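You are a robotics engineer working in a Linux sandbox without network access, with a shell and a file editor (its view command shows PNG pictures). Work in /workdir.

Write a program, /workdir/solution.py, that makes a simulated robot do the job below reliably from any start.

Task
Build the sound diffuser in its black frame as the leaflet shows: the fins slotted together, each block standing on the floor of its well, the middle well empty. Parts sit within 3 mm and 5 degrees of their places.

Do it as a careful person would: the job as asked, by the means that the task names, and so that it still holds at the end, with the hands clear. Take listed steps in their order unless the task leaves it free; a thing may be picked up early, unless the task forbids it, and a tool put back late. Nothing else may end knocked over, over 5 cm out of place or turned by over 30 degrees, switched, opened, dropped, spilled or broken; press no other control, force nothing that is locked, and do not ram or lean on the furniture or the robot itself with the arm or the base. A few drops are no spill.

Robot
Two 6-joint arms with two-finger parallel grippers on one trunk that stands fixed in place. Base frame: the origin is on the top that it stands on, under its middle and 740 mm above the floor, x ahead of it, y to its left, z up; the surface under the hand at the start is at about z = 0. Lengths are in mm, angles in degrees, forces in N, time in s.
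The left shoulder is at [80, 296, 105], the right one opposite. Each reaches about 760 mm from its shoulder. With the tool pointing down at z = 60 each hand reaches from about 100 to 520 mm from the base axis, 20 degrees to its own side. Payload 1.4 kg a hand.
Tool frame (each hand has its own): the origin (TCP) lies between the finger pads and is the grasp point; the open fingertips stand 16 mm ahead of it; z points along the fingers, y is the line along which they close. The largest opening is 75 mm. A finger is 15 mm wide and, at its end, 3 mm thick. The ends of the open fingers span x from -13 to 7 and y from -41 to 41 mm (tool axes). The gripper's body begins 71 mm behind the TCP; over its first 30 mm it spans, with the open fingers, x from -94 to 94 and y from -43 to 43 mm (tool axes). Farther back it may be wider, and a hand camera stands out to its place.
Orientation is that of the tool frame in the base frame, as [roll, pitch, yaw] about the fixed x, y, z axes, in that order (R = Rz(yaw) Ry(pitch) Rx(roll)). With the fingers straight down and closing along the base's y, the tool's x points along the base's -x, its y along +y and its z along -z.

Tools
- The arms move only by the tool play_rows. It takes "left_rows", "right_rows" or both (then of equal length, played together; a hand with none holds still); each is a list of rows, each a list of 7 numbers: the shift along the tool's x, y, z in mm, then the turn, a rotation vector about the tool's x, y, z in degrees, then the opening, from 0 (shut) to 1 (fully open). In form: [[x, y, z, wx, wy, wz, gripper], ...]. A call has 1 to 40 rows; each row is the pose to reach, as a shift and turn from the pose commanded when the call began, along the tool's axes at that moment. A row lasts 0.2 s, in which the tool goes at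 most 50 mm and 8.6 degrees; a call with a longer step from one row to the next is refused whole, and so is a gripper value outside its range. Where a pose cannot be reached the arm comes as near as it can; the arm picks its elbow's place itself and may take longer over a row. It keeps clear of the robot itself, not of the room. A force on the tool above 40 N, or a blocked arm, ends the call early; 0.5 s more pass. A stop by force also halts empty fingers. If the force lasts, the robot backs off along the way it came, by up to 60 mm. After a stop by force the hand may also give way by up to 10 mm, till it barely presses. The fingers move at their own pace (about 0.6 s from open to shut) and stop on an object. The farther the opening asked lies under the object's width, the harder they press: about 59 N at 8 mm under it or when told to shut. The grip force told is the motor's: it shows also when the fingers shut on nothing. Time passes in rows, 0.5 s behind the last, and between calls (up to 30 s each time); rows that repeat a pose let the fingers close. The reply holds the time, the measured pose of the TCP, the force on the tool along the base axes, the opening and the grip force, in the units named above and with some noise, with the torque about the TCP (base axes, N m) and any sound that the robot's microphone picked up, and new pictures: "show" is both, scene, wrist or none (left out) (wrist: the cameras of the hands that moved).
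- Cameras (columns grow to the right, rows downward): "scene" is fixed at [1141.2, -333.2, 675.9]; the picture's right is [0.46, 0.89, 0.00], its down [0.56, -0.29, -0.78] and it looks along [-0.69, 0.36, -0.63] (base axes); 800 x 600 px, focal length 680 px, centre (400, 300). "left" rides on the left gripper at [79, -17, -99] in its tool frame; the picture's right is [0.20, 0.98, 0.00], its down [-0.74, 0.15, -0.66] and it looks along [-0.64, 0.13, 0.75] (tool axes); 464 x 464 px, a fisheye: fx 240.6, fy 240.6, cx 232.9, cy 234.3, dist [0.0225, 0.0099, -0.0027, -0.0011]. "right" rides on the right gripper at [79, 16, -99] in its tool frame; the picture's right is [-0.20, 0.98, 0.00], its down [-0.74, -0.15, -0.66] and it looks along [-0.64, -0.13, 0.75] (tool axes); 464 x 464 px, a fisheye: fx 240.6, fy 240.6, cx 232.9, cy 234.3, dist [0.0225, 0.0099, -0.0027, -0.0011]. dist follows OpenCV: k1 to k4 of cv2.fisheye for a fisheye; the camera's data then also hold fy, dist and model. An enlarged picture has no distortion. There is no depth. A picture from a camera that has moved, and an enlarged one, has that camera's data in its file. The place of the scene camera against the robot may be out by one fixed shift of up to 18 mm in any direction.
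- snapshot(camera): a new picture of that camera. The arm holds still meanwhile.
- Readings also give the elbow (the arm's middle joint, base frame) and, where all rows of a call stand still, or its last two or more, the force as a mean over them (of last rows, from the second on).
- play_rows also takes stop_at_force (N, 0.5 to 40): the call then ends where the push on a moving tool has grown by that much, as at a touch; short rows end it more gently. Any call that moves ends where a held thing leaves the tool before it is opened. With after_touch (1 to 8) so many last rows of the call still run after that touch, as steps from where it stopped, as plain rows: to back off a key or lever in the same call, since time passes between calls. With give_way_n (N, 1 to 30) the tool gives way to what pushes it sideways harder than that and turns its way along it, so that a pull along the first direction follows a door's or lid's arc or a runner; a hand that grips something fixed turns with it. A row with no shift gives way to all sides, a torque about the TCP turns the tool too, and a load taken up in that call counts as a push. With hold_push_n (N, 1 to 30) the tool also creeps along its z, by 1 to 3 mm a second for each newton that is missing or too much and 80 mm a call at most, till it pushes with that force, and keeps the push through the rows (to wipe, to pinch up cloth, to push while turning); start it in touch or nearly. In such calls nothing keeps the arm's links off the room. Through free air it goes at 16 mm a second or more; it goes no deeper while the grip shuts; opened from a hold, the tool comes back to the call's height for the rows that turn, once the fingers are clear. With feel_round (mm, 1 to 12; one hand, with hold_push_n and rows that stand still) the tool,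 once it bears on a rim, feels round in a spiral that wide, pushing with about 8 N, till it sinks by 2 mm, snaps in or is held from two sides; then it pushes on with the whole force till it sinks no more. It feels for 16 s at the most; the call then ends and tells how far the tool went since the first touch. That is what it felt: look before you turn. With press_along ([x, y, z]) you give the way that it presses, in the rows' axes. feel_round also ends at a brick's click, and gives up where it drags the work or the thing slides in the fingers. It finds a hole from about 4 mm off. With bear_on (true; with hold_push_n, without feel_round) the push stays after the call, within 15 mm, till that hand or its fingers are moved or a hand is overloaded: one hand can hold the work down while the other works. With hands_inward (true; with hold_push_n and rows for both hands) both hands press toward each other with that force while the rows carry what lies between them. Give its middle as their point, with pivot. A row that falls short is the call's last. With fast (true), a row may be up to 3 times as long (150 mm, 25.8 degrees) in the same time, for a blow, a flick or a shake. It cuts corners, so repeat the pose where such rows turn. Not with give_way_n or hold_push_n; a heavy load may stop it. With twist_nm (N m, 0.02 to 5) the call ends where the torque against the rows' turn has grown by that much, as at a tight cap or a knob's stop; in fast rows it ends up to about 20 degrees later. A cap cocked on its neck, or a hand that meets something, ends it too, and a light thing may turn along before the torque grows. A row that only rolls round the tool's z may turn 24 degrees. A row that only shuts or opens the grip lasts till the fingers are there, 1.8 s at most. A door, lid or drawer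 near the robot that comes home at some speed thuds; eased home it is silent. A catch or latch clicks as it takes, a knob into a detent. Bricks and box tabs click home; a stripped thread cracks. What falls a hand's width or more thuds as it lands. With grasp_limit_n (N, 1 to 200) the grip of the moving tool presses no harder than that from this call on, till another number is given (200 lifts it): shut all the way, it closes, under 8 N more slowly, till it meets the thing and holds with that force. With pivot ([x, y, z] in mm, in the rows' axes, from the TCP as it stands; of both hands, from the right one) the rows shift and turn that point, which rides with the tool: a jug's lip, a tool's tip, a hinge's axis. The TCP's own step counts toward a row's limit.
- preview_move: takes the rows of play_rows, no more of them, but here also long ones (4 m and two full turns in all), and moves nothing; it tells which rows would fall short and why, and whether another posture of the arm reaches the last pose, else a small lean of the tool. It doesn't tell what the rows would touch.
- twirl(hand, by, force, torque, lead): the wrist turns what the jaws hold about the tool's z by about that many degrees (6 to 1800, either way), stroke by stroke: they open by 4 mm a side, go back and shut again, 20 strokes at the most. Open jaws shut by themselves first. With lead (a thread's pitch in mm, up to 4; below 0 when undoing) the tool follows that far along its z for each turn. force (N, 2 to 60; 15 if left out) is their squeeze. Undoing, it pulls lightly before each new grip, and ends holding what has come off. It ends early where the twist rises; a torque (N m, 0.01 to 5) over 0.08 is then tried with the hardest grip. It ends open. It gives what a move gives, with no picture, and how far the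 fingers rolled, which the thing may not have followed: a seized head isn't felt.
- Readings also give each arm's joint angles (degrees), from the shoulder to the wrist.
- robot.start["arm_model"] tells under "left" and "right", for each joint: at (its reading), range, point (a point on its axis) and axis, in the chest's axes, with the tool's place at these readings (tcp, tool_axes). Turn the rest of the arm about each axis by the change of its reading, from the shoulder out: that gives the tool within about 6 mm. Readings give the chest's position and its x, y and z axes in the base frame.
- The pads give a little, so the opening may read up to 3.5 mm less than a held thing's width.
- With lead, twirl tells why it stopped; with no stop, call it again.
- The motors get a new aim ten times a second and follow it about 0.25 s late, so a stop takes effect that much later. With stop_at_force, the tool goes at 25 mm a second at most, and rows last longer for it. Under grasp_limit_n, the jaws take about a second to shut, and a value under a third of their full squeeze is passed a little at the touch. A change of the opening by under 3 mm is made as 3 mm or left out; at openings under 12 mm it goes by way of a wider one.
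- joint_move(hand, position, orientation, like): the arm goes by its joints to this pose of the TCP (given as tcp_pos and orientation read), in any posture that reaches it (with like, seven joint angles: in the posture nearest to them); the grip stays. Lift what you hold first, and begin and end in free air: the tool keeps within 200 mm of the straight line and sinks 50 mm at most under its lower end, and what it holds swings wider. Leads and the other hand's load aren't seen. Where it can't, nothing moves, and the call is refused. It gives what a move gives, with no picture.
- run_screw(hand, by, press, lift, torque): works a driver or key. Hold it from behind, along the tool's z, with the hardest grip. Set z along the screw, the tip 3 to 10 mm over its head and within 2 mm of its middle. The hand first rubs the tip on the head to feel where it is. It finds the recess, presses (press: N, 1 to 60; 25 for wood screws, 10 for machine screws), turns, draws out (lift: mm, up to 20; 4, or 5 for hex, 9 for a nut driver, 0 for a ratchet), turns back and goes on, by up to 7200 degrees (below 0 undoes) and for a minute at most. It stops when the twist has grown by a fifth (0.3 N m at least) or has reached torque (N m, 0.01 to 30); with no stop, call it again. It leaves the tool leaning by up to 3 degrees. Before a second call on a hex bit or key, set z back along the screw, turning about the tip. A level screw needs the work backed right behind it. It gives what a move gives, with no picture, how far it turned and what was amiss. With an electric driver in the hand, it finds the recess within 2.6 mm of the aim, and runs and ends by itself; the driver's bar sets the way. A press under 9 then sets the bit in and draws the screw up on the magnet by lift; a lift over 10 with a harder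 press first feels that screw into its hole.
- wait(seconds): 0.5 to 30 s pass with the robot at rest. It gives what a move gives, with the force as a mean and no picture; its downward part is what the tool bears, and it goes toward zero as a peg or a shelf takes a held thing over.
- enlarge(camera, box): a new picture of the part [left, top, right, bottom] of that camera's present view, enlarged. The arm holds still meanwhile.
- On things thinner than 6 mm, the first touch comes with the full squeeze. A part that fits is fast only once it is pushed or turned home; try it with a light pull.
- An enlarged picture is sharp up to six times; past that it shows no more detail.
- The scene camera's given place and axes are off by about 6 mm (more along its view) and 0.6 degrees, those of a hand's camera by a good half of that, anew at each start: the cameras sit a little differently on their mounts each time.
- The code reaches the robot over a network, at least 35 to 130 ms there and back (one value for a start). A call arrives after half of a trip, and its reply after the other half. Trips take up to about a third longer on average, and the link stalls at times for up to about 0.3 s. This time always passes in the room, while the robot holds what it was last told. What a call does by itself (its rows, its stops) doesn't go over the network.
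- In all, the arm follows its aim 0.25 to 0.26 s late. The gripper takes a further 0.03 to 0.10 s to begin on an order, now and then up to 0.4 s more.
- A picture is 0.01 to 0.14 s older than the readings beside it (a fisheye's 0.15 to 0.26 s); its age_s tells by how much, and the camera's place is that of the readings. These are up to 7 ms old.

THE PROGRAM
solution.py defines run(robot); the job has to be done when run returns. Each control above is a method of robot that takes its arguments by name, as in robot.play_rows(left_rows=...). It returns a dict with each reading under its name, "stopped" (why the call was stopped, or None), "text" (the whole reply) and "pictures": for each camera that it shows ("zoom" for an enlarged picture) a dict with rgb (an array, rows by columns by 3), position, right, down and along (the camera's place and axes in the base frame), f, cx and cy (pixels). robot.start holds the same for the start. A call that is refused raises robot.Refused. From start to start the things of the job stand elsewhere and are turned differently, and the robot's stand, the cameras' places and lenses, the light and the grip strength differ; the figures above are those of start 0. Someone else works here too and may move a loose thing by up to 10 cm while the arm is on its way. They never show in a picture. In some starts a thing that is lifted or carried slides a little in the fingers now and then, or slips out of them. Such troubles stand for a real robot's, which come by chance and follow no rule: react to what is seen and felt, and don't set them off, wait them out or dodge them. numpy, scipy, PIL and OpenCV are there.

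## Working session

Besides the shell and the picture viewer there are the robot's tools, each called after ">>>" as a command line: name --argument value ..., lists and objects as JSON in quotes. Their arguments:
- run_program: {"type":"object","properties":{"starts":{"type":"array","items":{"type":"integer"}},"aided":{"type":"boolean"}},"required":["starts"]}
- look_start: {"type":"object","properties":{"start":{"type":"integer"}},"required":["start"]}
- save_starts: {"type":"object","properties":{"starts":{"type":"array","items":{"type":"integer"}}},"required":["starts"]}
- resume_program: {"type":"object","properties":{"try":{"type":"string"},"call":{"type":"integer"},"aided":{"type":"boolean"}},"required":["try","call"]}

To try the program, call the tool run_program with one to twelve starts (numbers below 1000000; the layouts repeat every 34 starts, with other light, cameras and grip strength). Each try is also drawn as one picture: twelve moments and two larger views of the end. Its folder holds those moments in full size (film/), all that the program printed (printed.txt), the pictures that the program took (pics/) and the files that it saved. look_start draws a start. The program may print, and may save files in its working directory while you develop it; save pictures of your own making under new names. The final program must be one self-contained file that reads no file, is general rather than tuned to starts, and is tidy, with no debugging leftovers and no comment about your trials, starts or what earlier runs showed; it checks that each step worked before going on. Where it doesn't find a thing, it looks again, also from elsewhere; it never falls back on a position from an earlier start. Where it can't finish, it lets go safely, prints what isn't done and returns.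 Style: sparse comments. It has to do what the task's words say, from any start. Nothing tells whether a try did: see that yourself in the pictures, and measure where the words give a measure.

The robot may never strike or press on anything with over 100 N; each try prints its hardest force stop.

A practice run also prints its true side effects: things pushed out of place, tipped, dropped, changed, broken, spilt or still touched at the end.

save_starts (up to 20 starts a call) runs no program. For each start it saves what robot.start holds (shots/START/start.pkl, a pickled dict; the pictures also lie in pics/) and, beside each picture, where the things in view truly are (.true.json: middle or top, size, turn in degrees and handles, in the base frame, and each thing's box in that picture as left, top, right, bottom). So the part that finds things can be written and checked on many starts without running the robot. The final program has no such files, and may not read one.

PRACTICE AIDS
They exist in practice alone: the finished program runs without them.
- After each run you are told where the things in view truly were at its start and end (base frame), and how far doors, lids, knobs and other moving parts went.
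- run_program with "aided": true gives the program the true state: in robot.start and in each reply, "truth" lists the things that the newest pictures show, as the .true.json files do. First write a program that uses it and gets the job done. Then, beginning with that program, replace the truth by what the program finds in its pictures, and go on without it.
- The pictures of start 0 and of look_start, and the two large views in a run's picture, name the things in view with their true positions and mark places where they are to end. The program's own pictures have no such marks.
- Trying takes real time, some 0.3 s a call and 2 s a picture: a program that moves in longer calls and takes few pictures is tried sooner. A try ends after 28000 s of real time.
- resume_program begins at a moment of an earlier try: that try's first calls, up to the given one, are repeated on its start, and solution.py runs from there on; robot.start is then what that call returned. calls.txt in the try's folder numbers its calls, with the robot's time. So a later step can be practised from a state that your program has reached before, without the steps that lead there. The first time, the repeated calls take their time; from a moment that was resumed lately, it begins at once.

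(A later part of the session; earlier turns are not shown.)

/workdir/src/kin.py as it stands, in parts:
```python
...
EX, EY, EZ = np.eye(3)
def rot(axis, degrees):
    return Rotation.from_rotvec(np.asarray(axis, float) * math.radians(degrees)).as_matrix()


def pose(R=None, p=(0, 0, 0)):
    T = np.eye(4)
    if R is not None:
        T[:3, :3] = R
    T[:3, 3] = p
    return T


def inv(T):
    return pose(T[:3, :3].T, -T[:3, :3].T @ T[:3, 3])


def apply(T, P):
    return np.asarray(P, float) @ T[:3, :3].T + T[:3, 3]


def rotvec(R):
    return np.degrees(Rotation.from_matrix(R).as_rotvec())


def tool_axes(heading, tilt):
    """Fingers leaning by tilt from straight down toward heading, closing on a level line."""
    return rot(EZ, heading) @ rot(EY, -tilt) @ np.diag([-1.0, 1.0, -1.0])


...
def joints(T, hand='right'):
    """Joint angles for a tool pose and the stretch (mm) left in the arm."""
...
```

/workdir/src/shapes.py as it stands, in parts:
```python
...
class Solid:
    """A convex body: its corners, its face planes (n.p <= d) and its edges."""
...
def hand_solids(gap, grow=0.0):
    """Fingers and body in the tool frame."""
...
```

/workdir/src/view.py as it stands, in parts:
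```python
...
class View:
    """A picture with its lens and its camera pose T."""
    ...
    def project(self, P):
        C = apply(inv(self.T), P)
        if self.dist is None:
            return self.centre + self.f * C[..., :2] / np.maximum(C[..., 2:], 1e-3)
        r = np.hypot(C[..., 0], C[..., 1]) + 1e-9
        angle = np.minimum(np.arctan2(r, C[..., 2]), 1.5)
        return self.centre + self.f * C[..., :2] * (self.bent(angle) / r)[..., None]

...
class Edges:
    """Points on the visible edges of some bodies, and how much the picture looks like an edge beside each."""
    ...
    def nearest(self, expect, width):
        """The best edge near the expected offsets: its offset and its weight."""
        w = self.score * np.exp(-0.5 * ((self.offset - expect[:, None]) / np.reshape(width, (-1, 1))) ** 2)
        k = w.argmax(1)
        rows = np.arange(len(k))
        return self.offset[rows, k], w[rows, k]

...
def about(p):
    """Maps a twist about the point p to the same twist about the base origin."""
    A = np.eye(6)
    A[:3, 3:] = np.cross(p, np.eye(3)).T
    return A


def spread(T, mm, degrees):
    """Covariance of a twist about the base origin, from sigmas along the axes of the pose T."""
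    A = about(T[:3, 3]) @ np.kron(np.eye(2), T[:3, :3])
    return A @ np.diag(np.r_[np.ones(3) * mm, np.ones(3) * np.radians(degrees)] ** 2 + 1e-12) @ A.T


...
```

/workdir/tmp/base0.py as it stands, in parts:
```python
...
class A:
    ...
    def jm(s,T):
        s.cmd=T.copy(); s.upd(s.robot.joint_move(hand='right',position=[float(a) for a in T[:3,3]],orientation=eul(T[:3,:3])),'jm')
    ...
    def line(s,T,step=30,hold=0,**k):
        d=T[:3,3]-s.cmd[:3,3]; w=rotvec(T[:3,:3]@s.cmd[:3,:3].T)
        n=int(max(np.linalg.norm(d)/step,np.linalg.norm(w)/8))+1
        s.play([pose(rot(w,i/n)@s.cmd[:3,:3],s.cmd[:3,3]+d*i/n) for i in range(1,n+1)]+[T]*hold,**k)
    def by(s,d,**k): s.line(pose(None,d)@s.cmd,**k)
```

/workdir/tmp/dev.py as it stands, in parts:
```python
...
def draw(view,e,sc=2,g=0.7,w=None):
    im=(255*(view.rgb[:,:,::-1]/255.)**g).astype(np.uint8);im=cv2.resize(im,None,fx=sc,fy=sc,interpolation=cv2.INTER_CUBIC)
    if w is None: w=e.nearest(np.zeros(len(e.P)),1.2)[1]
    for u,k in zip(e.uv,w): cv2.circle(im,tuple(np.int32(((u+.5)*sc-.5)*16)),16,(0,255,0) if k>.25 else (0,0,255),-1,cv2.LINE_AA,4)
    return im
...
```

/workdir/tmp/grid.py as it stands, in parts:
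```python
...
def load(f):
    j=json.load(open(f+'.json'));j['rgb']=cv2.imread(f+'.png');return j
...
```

View /workdir/tmp/a.jpg

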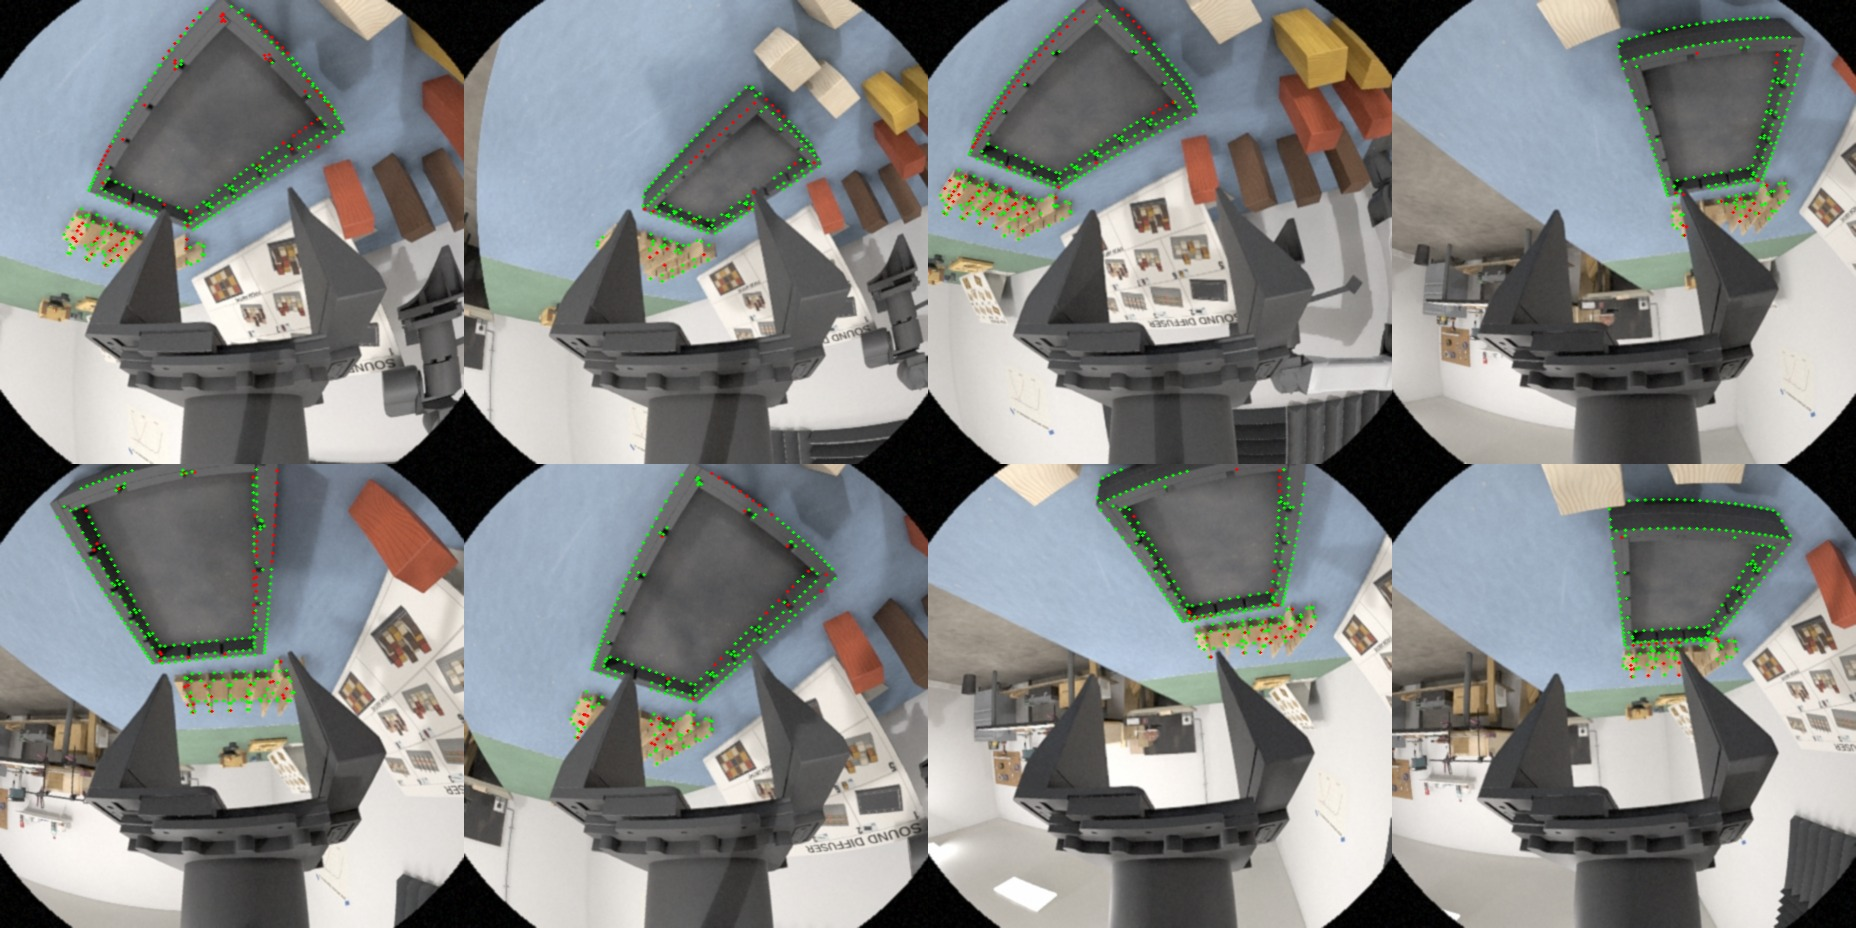

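```bash
cd /workdir; cat >> src/kin.py <<'E'


def chain(q):
    """The right arm at these angles: the tool's pose, and each joint's axis and a point on it."""
    points = np.array([(60, -300, 64), (80, -300, 105), (80, -300, 369), (325, -300, 429), (325, -300, 355), (325, -300, 355.0)])
    axes = np.array([EZ, EY, EY, EY, -EX, -EZ])
    T = np.eye(4)
    for i, turn in enumerate(np.asarray(q) - (0, 0, 90, 90, 90, 0)):
        points[i], axes[i] = apply(T, points[i]), T[:3, :3] @ axes[i]
        T = pose(None, points[i]) @ pose(rot(axes[i], turn)) @ pose(None, -points[i]) @ T
    return T @ pose(tool_axes(0, 0), (281, -300, 188.7)), axes, points
E
cat > tmp/t6.py <<'E'
exec(open('tmp/dev.py').read())
def logT(D): return np.r_[D[:3,3],Rotation.from_matrix(D[:3,:3]).as_rotvec()]
for s in (0,2,11):
    res=pickle.load(open(f'tmp/cal{s}.pkl','rb'))
    print('mount',np.mean([(inv(r[0])@r[1])[:3,3] for r in res],0),np.std([(inv(r[0])@r[1])[:3,3] for r in res],0))
    for model in ('off','off+sag','off+sag+back','off+sag+sin'):
        A=[];Y=[];TT=[];qp=None
        for T,C,Ct,qu,info,cmd in res:
            q=joints(T)[0];F,ax,pt=chain(q)
            Jq=np.vstack([np.cross(pt,ax).T,ax.T])*np.pi/180
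            cols=[Jq,about(C[:3,3])@np.kron(np.eye(2),C[:3,:3])@np.diag([1,1,1]+[np.pi/180]*3),about([500,-60,0])[:,[0,1,5]]*[1,1,np.pi/180]]
            pr=[2]*6+[3]*3+[.4]*3+[.4,.4,.3]
            if 'sag' in model:
                masses=[((pt[1]+pt[2])/2,1.5,1),((pt[2]+pt[3])/2,1.0,2),(pt[3],.45,3),(pt[4],.4,4),(apply(F,[-44,0,-100]),.7,5)]
                tau=np.array([sum(np.cross(p-pt[i],[0,0,-9.81e-3*m])@ax[i] for p,m,k in masses if k>=i) for i in range(6)])
                cols.append((Jq*tau)[:,1:]);pr+=[.2,.2,.5,.5,.5]
            if 'back' in model:
                cols.append(Jq*np.sign(q-(qp if qp is not None else q)));pr+=[.3]*6
            if 'sin' in model:
                cols.append(Jq*np.sin(np.radians(q-[20,20,80,60,90,0])));pr+=[1]*6
            qp=q
            M=np.linalg.inv(about(T[:3,3]));S=np.diag([1,1,1]+[180/np.pi]*3)
            A.append(S@M@np.hstack(cols));Dm=Ct@inv(C);Y.append(np.r_[apply(Dm,T[:3,3])-T[:3,3],rotvec(Dm[:3,:3])])
        A=np.array(A);Y=np.array(Y);w=np.array([1/.6]*3+[1/.15]*3)
        AA=(A*w[:,None]).reshape(-1,A.shape[2]);x=np.linalg.solve(AA.T@AA+np.diag(1/np.array(pr)**2),AA.T@(Y*w).ravel())
        print(s,model,'raw',Y.mean(0),'res',(Y-A@x).std(0),'\n   ',x)
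E
python3 tmp/t6.py
```

```text
mount [ 79.69  15.83 -98.77] [0.33 0.21 0.28]
0 off raw [-3.82  0.2   3.12 -2.08  1.03  1.75] res [0.87 1.43 1.31 0.19 0.16 0.25] 
    [ 0.15  0.85 -0.36  1.45  0.66 -1.74  3.94  5.41 -7.41 -0.22  0.13 -0.17  3.1   1.65  0.21]
0 off+sag raw [-3.82  0.2   3.12 -2.08  1.03  1.75] res [0.88 1.46 0.93 0.18 0.18 0.25] 
    [ 0.17  1.11 -4.86  1.98  0.7  -1.77  3.83  4.42 -6.7  -0.26  0.17 -0.12  2.35  1.25  0.16 -0.    0.71 -0.27  0.23  0.  ]
0 off+sag+back raw [-3.82  0.2   3.12 -2.08  1.03  1.75] res [0.75 1.05 0.79 0.19 0.2  0.19] 
    [ 0.2   1.23 -4.58  2.05  0.7  -1.74  3.62  4.25 -7.26 -0.31  0.17 -0.12  2.12  1.12  0.18  0.01  0.61 -0.27  0.12  0.   -0.18 -0.05  0.05  0.01 -0.1  -0.06]
0 off+sag+sin raw [-3.82  0.2   3.12 -2.08  1.03  1.75] res [0.65 1.28 0.83 0.19 0.18 0.24] 
    [ 0.28  1.1  -4.72  2.1   0.67 -1.65  3.54  3.38 -7.12 -0.31  0.13 -0.18  1.22  0.61  0.24  0.07  0.52  0.29 -0.09  0.   -1.1   0.    1.05  1.02 -0.38 -0.25]
mount [ 79.79  15.87 -98.93] [0.23 0.25 0.18]
2 off raw [-2.5   0.99  6.79  0.55 -0.18  0.44] res [0.9  1.14 0.81 0.15 0.08 0.22] 
    [-0.07  0.17 -0.31 -0.27 -0.84 -0.27  0.71  4.8  -4.6  -0.02 -0.16 -0.2  -1.45 -0.79  0.02]
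2 off+sag raw [-2.5   0.99  6.79  0.55 -0.18  0.44] res [0.82 1.18 0.52 0.12 0.12 0.21] 
    [-0.06 -0.57 -1.48 -0.13 -0.8  -0.33  0.51  3.17 -3.44 -0.06 -0.09 -0.14 -0.8  -0.42 -0.06  0.06  0.18  0.54  0.63  0.  ]
2 off+sag+back raw [-2.5   0.99  6.79  0.55 -0.18  0.44] res [0.78 0.82 0.5  0.13 0.11 0.14] 
    [-0.05 -0.37 -1.33 -0.13 -0.8  -0.3   0.42  3.46 -4.09 -0.12 -0.1  -0.14 -0.92 -0.49 -0.04  0.06  0.14  0.46  0.57  0.   -0.15 -0.02 -0.   -0.02 -0.11 -0.05]
2 off+sag+sin raw [-2.5   0.99  6.79  0.55 -0.18  0.44] res [0.84 1.15 0.52 0.13 0.11 0.2 ] 
    [-0.06 -0.45 -1.29  0.47 -0.77 -0.29  0.49  2.33 -2.54 -0.26 -0.06 -0.11 -0.63 -0.34 -0.04  0.05  0.1   0.16  0.01  0.    0.11  0.16  0.05 -0.54 -0.66  0.09]
mount [ 79.42  16.14 -98.54] [0.19 0.34 0.16]
11 off raw [-7.49 -3.91  3.16  0.58  1.51 -1.93] res [0.86 1.65 1.33 0.23 0.12 0.24] 
    [ -0.3    0.68  -0.43   0.73   0.11   2.43   0.37   2.94 -11.83   0.16   0.22   0.27   1.     0.45   0.38]
11 off+sag raw [-7.49 -3.91  3.16  0.58  1.51 -1.93] res [0.83 1.63 1.08 0.22 0.11 0.24] 
    [ -0.3    0.61  -4.34   1.11   0.19   2.4    0.24   1.96 -11.35   0.21   0.29   0.34   0.67   0.29   0.32   0.02   0.63  -0.19  -0.17   0.  ]
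11 off+sag+back raw [-7.49 -3.91  3.16  0.58  1.51 -1.93] res [0.77 1.38 1.08 0.22 0.13 0.17] 
    [ -0.3    0.91  -4.5    1.18   0.16   2.43   0.25   2.05 -11.76   0.18   0.27   0.31   0.35   0.11   0.35   0.     0.64  -0.31  -0.11   0.    -0.14   0.05   0.03  -0.01  -0.03  -0.03]
11 off+sag+sin raw [-7.49 -3.91  3.16  0.58  1.51 -1.93] res [0.76 1.59 1.11 0.22 0.13 0.22] 
    [ -0.26  -0.84  -3.3    1.22   0.16   2.46   0.22   1.12 -11.29   0.14   0.25   0.3    0.37   0.11   0.39   0.22   0.36   0.25  -0.08   0.    -0.22  -1.11   0.65   0.5   -0.06   0.01]
```

```bash
cd /workdir
cat src/kin.py tmp/base0.py > solution.py; cat >> solution.py <<'E'
import pickle
def run(robot):
    a=A(robot); log=[]
    a.jm(pose(tool_axes(0,-5),[470,-270,70]))
    for g in (1,0.5,0.0):
        a.g=g; a.by([0,0,0],hold=4,quiet=True,show='wrist')
        z=robot.enlarge(camera='right',box=[130,130,330,330])
        log.append(({k:v for k,v in a.r.items() if k!='text'},z['pictures']['zoom']))
    pickle.dump(log,open('log.pkl','wb'))
E
```

```text
(no output)
```

>>> run_program --starts '[0,11]'

```text
start 0: the program ran to its end; ended at 7 s after 7 calls; force stops 0; side effects: none; picture: runs/010_start0/film.png
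truly, at the start (base frame, mm): diffuser frame middle [489.0, -79.0, 18.0], turned 5.0 degrees; long fin middle [760.0, 37.0, 22.0], turned 0.0 degrees; long fin middle [760.0, 75.0, 22.0], turned 0.0 degrees; short fin middle [760.0, -115.0, 22.0], turned 0.0 degrees; short fin middle [760.0, -77.0, 22.0], turned 0.0 degrees; short fin middle [760.0, -39.0, 22.0], turned 0.0 degrees; short fin middle [760.0, -1.0, 22.0], turned 0.0 degrees; maple diffuser block middle [335.0, -172.0, 25.0], turned 7.0 degrees; maple diffuser block middle [269.0, -200.0, 25.0], turned 3.0 degrees; maple diffuser block middle [157.0, -147.0, 25.0], turned -20.0 degrees; maple diffuser block middle [313.0, -112.0, 25.0], turned 12.0 degrees; bamboo diffuser block middle [251.0, -53.0, 34.0], turned 0.0 degrees; bamboo diffuser block middle [193.0, -33.0, 34.0], turned -8.0 degrees; bamboo diffuser block middle [120.0, -29.0, 34.0], turned 9.0 degrees; padauk diffuser block middle [405.0, 77.0, 43.0], turned -14.0 degrees; padauk diffuser block middle [258.0, 27.0, 43.0], turned -8.0 degrees
truly, at the end (base frame, mm): diffuser frame middle [489.0, -79.0, 18.0], turned 5.0 degrees; long fin middle [760.0, 37.0, 22.0], turned 0.0 degrees; long fin middle [760.0, 75.0, 22.0], turned 0.0 degrees; short fin middle [760.0, -115.0, 22.0], turned 0.0 degrees; short fin middle [760.0, -77.0, 22.0], turned 0.0 degrees; short fin middle [760.0, -39.0, 22.0], turned 0.0 degrees; short fin middle [760.0, -1.0, 22.0], turned 0.0 degrees; maple diffuser block middle [335.0, -172.0, 25.0], turned 7.0 degrees; maple diffuser block middle [269.0, -200.0, 25.0], turned 3.0 degrees; maple diffuser block middle [157.0, -147.0, 25.0], turned -20.0 degrees; maple diffuser block middle [313.0, -112.0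, 25.0], turned 12.0 degrees; bamboo diffuser block middle [251.0, -53.0, 34.0], turned 0.0 degrees; bamboo diffuser block middle [193.0, -33.0, 34.0], turned -8.0 degrees; bamboo diffuser block middle [120.0, -29.0, 34.0], turned 9.0 degrees; padauk diffuser block middle [405.0, 77.0, 43.0], turned -14.0 degrees; padauk diffuser block middle [258.0, 27.0, 43.0], turned -8.0 degrees
jm t 1.1 p [ 470.4 -271.6   72.1] err [ 0.4 -1.6  2.1] rerr [ 0.3  -1.7  -0.12] F [-11.6, -0.9, -2.8] gap 75.1 q [3.4, 48.7, 0.0, 48.2, 86.4, 89.5, 3.4] None

start 11: the program ran to its end; ended at 7 s after 7 calls; force stops 0; side effects: none; picture: runs/010_start11/film.png
truly, at the start (base frame, mm): diffuser frame middle [498.0, -49.0, 18.0], turned -18.0 degrees; long fin middle [760.0, 37.0, 22.0], turned 0.0 degrees; long fin middle [760.0, 75.0, 22.0], turned 0.0 degrees; short fin middle [760.0, -115.0, 22.0], turned 0.0 degrees; short fin middle [760.0, -77.0, 22.0], turned 0.0 degrees; short fin middle [760.0, -39.0, 22.0], turned 0.0 degrees; short fin middle [760.0, -1.0, 22.0], turned 0.0 degrees; maple diffuser block middle [315.0, -181.0, 25.0], turned -17.0 degrees; maple diffuser block middle [254.0, -128.0, 25.0], turned -11.0 degrees; maple diffuser block middle [152.0, -17.0, 25.0], turned 31.0 degrees; maple diffuser block middle [331.0, -43.0, 25.0], turned 4.0 degrees; bamboo diffuser block middle [272.0, -38.0, 34.0], turned 10.0 degrees; bamboo diffuser block middle [215.0, 13.0, 34.0], turned 5.0 degrees; bamboo diffuser block middle [130.0, -85.0, 34.0], turned -34.0 degrees; padauk diffuser block middle [331.0, 24.0, 43.0], turned -6.0 degrees; padauk diffuser block middle [267.0, 78.0, 43.0], turned -9.0 degrees
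truly, at the end (base frame, mm): diffuser frame middle [498.0, -49.0, 18.0], turned -18.0 degrees; long fin middle [760.0, 37.0, 22.0], turned 0.0 degrees; long fin middle [760.0, 75.0, 22.0], turned 0.0 degrees; short fin middle [760.0, -115.0, 22.0], turned 0.0 degrees; short fin middle [760.0, -77.0, 22.0], turned 0.0 degrees; short fin middle [760.0, -39.0, 22.0], turned 0.0 degrees; short fin middle [760.0, -1.0, 22.0], turned 0.0 degrees; maple diffuser block middle [315.0, -181.0, 25.0], turned -17.0 degrees; maple diffuser block middle [254.0, -128.0, 25.0], turned -11.0 degrees; maple diffuser block middle [152.0, -17.0, 25.0], turned 31.0 degrees; maple diffuser block middle [331.0, -43.0, 25.0], turned 4.0 degrees; bamboo diffuser block middle [272.0, -38.0, 34.0], turned 10.0 degrees; bamboo diffuser block middle [215.0, 13.0, 34.0], turned 5.0 degrees; bamboo diffuser block middle [130.0, -85.0, 34.0], turned -34.0 degrees; padauk diffuser block middle [331.0, 24.0, 43.0], turned -6.0 degrees; padauk diffuser block middle [267.0, 78.0, 43.0], turned -9.0 degrees
jm t 1.1 p [ 469.2 -271.4   73. ] err [-0.8 -1.4  3. ] rerr [ 0.4  -1.6   0.37] F [-10.7, -1.1, -2.0] gap 75.0 q [3.4, 48.6, 0.0, 48.2, 86.6, 89.4, 3.0] None
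```

```bash
cd /workdir; cat > tmp/t7.py <<'E'
exec(open('tmp/dev.py').read())
def rd(r): return pose(Rotation.from_euler('xyz',r['right_orientation'],degrees=True).as_matrix(),r['right_tcp_pos'])
rows=[]
for s in (0,11):
    out=[]
    for r,z in pickle.load(open(f'runs/010_start{s}/log.pkl','rb')):
        v=View(z);T=rd(r);g=r['right_finger_gap'];print(g,(inv(T)@v.T)[:3].ravel())
        im=(255*(z['rgb'][:300,:,::-1]/255.)**.6).astype(np.uint8);sc=1.4;im=cv2.resize(im,None,fx=sc,fy=sc,interpolation=cv2.INTER_CUBIC)
        for S in hand_solids(g)[1:]:
            for e in S.edges:
                u=(v.project(apply(T,e))+.5)*sc-.5;cv2.line(im,tuple(np.int32(u[0])),tuple(np.int32(u[1])),(0,0,255),1)
        out.append(im)
    rows.append(np.hstack(out))
cv2.imwrite('tmp/a.jpg',np.vstack(rows),[1,92])
E
python3 tmp/t7.py
```

```text
75.1 [ -0.2   -0.74  -0.64  79.16   0.98  -0.15  -0.13  15.49   0.    -0.66   0.75 -98.45]
38.1 [ -0.2   -0.74  -0.64  78.95   0.98  -0.15  -0.13  15.99   0.    -0.66   0.75 -98.47]
0.0 [ -0.2   -0.74  -0.64  79.22   0.98  -0.15  -0.13  15.59   0.    -0.66   0.75 -98.7 ]
75.0 [ -0.2   -0.74  -0.64  78.91   0.98  -0.15  -0.14  15.84   0.    -0.66   0.75 -98.15]
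38.0 [ -0.2   -0.74  -0.64  79.02   0.98  -0.15  -0.14  15.71   0.    -0.66   0.75 -97.95]
0.0 [ -0.2   -0.74  -0.64  79.1    0.98  -0.15  -0.14  15.79   0.    -0.66   0.75 -98.37]
```

View /workdir/tmp/a.jpg

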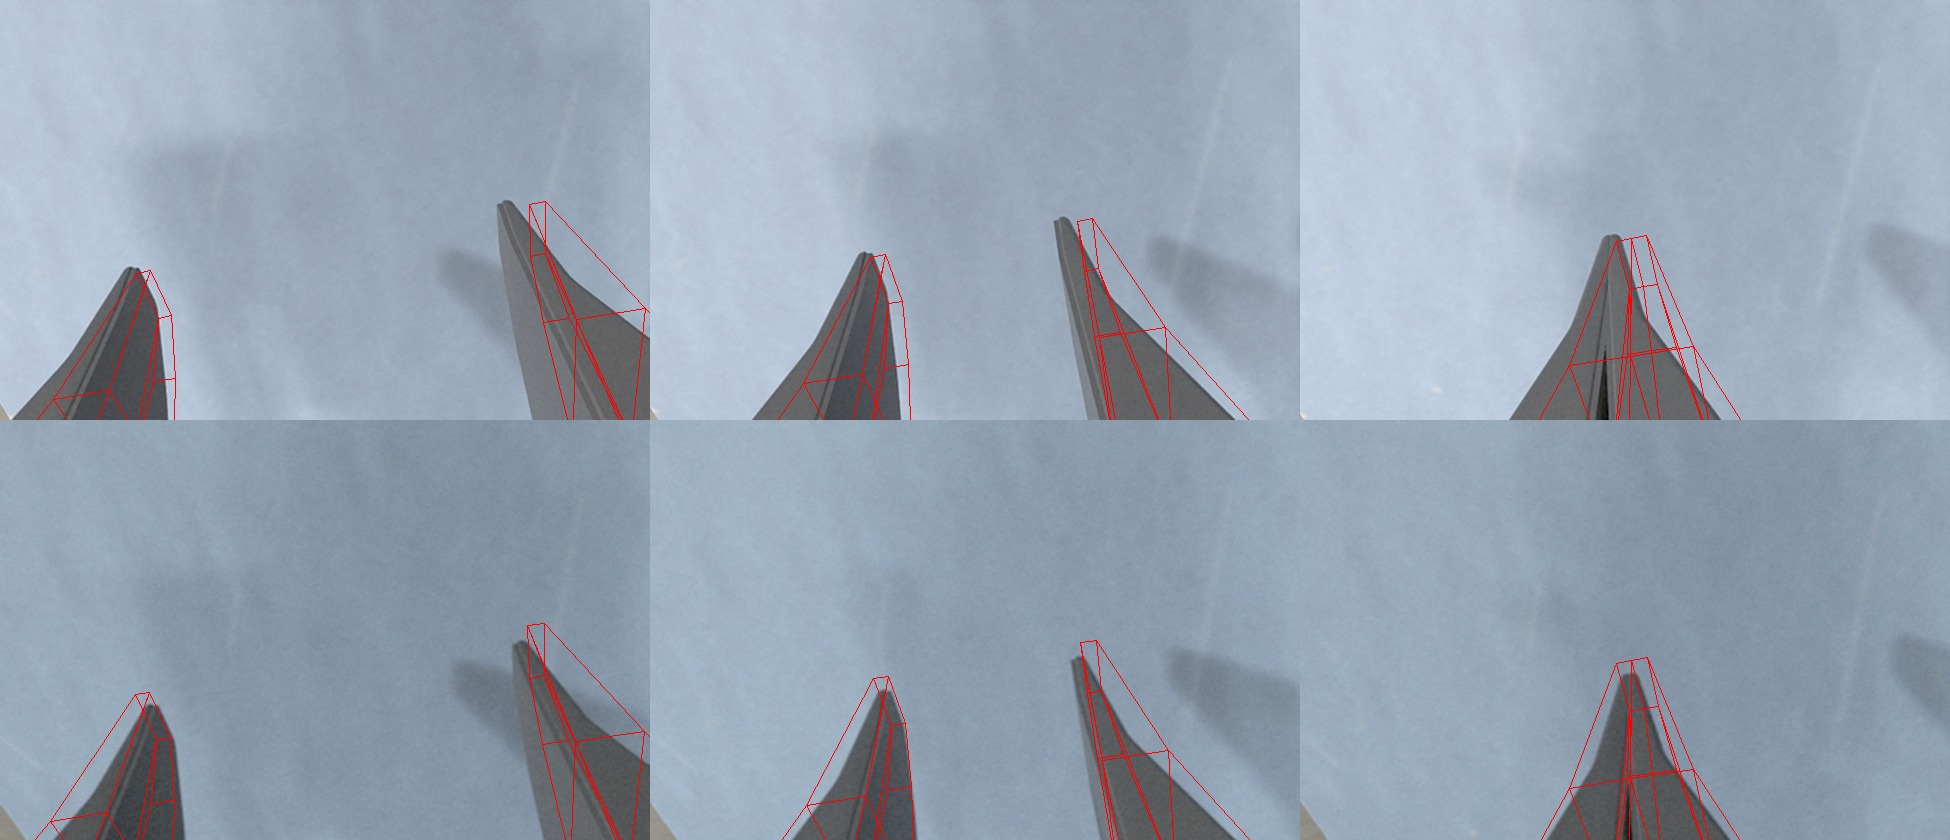

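```bash
cd /workdir; cat > tmp/t8.py <<'E'
exec(open('tmp/dev.py').read())
from scipy.optimize import minimize
def rd(r): return pose(Rotation.from_euler('xyz',r['right_orientation'],degrees=True).as_matrix(),r['right_tcp_pos'])
def tips(g,p):
    t0,t1,z1,b0,b1,gap1=p
    return [Solid([(x,s*(g/2+y),z) for z,xs,ys in ((16,(b0,6),(0,t0)),(z1,(b1,6),(gap1,t1))) for x in xs for y in ys]) for s in (-1,1)]
data=[]
for s in (0,11):
    d=[]
    for r,z in pickle.load(open(f'runs/010_start{s}/log.pkl','rb')):
        v=View(z);v.T=inv(rd(r))@v.T
        if d: v.T=d[0][0].T
        d.append((v,r['right_finger_gap']))
    data.append(d)
def run(p,show=False):
    tot=0;rows=[]
    for d in data:
        v,g=d[0]
        f=Fit(v,[(np.eye(4),tips(g,p),'black')],[0],[0],spread(v.T,[4,4,7],.3));out=[]
        for v,g in d:
            e=Edges(v,[(f.D,tips(g,p),'black')],[0],4,2);w=e.nearest(np.zeros(len(e.P)),.8)[1];k=e.outline&(e.P[:,2]>p[2]+8);tot+=w[k].mean()
            if show: out.append(draw(v,e,1.4,w=w)[:420])
        if show: rows.append(np.hstack(out));print((inv(f.D)@v.T)[:3,3]-v.T[:3,3],rotvec(f.D[:3,:3]),f.quality)
    if show: cv2.imwrite('tmp/a.jpg',np.vstack(rows),[1,92])
    return -tot/6
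p=np.array([2,5,-6,-5,-18,0.]);best=run(p)
for it in range(4):
    for i,st in enumerate([.3,.3,0,1,1.5,.2]):
        for sg in (1,-1):
            while st:
                q=p.copy();q[i]+=sg*st/(1+it//2);c=run(q)
                if c<best-1e-4: p,best=q,c
                else: break
    print(p,best)
run(p,True)
R=[]
for s in range(35):
    if not os.path.exists(f'shots/{s}/start.pkl'): continue
    r=pickle.load(open(f'shots/{s}/start.pkl','rb'));v=View(r['pictures']['right']);v.T=inv(rd(r))@v.T
    f=Fit(v,[(np.eye(4),tips(r['right_finger_gap'],p),'black')],[0],[0],spread(v.T,[4,4,7],.3))
    R.append(np.r_[v.T[:3,:3].T@((inv(f.D)@v.T)[:3,3]-v.T[:3,3]),f.quality,f.count])
R=np.array(R);print(R[[0,2,10]]);print(np.median(R,0),R.std(0))
E
python3 tmp/t8.py
```

```text
[  2.    6.5  -6.   -7.  -24.    0. ] -0.401386849617392
[  2.6   6.5  -6.   -5.  -24.    0. ] -0.4569556927767385
[  2.75   6.65  -6.    -5.   -24.     0.  ] -0.4714947742969057
[  2.75   6.65  -6.    -5.   -24.     0.  ] -0.4714947742969057
[ 1.32  5.08 -6.48] [0.03 0.08 0.  ] 0.36334620026235925
[ 5.76  1.81 -6.11] [ 0.11 -0.02  0.07] 0.337278186386568
[[ 4.6   2.35 -6.72  0.39 50.  ]
 [ 1.28  3.38 -2.5   0.38 53.  ]
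 [ 1.21 -0.85 -8.4   0.37 50.  ]]
[ 1.15  0.22 -0.06  0.38 53.  ] [2.29 2.03 4.25 0.04 2.8 ]
```

View /workdir/tmp/a.jpg

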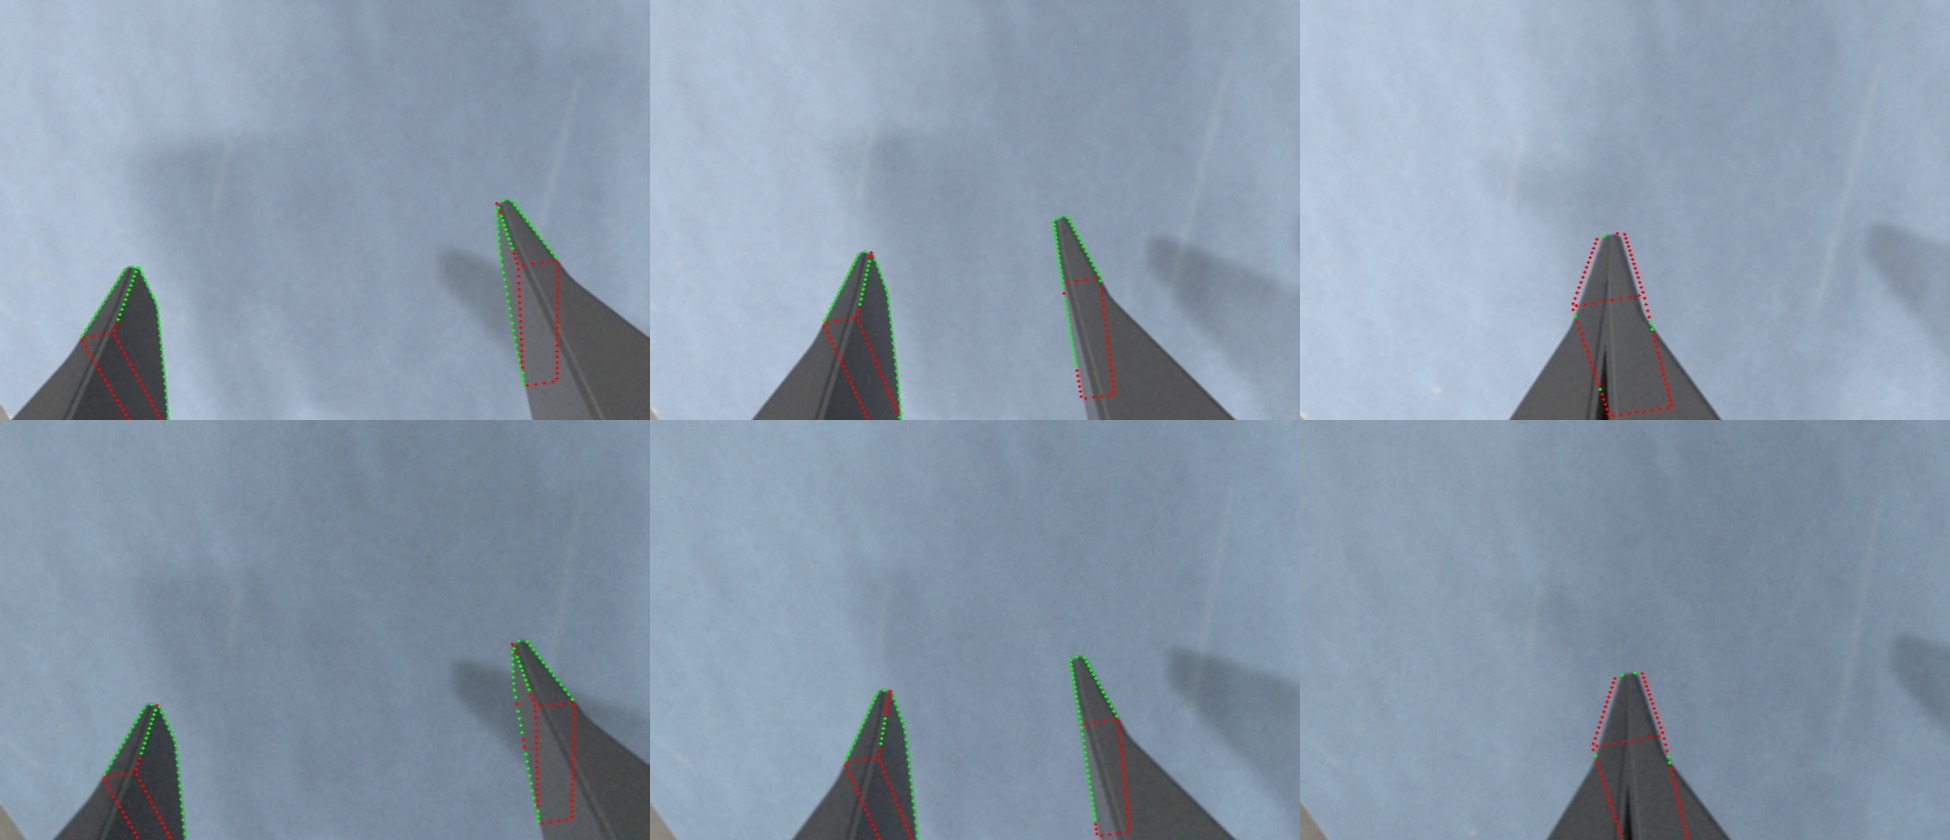

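```bash
cd /workdir; ls; ls src tmp runs; wc -l src/*
```

```text
pics
runs
shots
solution.py
src
start0
tmp
runs:
002_start1
004_start0
005_start0
006_start0
007_start0
008_start0
009_start0
009_start11
009_start2
010_start0
010_start11

src:
kin.py
shapes.py
view.py

tmp:
a.jpg
b.jpg
base0.py
cal0.pkl
cal11.pkl
cal2.pkl
dev.py
fitkin.py
grid.py
leaf0.py
m0.jpg
m1.jpg
m2.jpg
m3.jpg
m4.jpg
m5.jpg
mont.py
t1.py
t2.py
t3.py
t4.py
t5.py
t6.py
t7.py
t8.py
tile.py
   80 src/kin.py
   80 src/shapes.py
  230 src/view.py
  390 total
```

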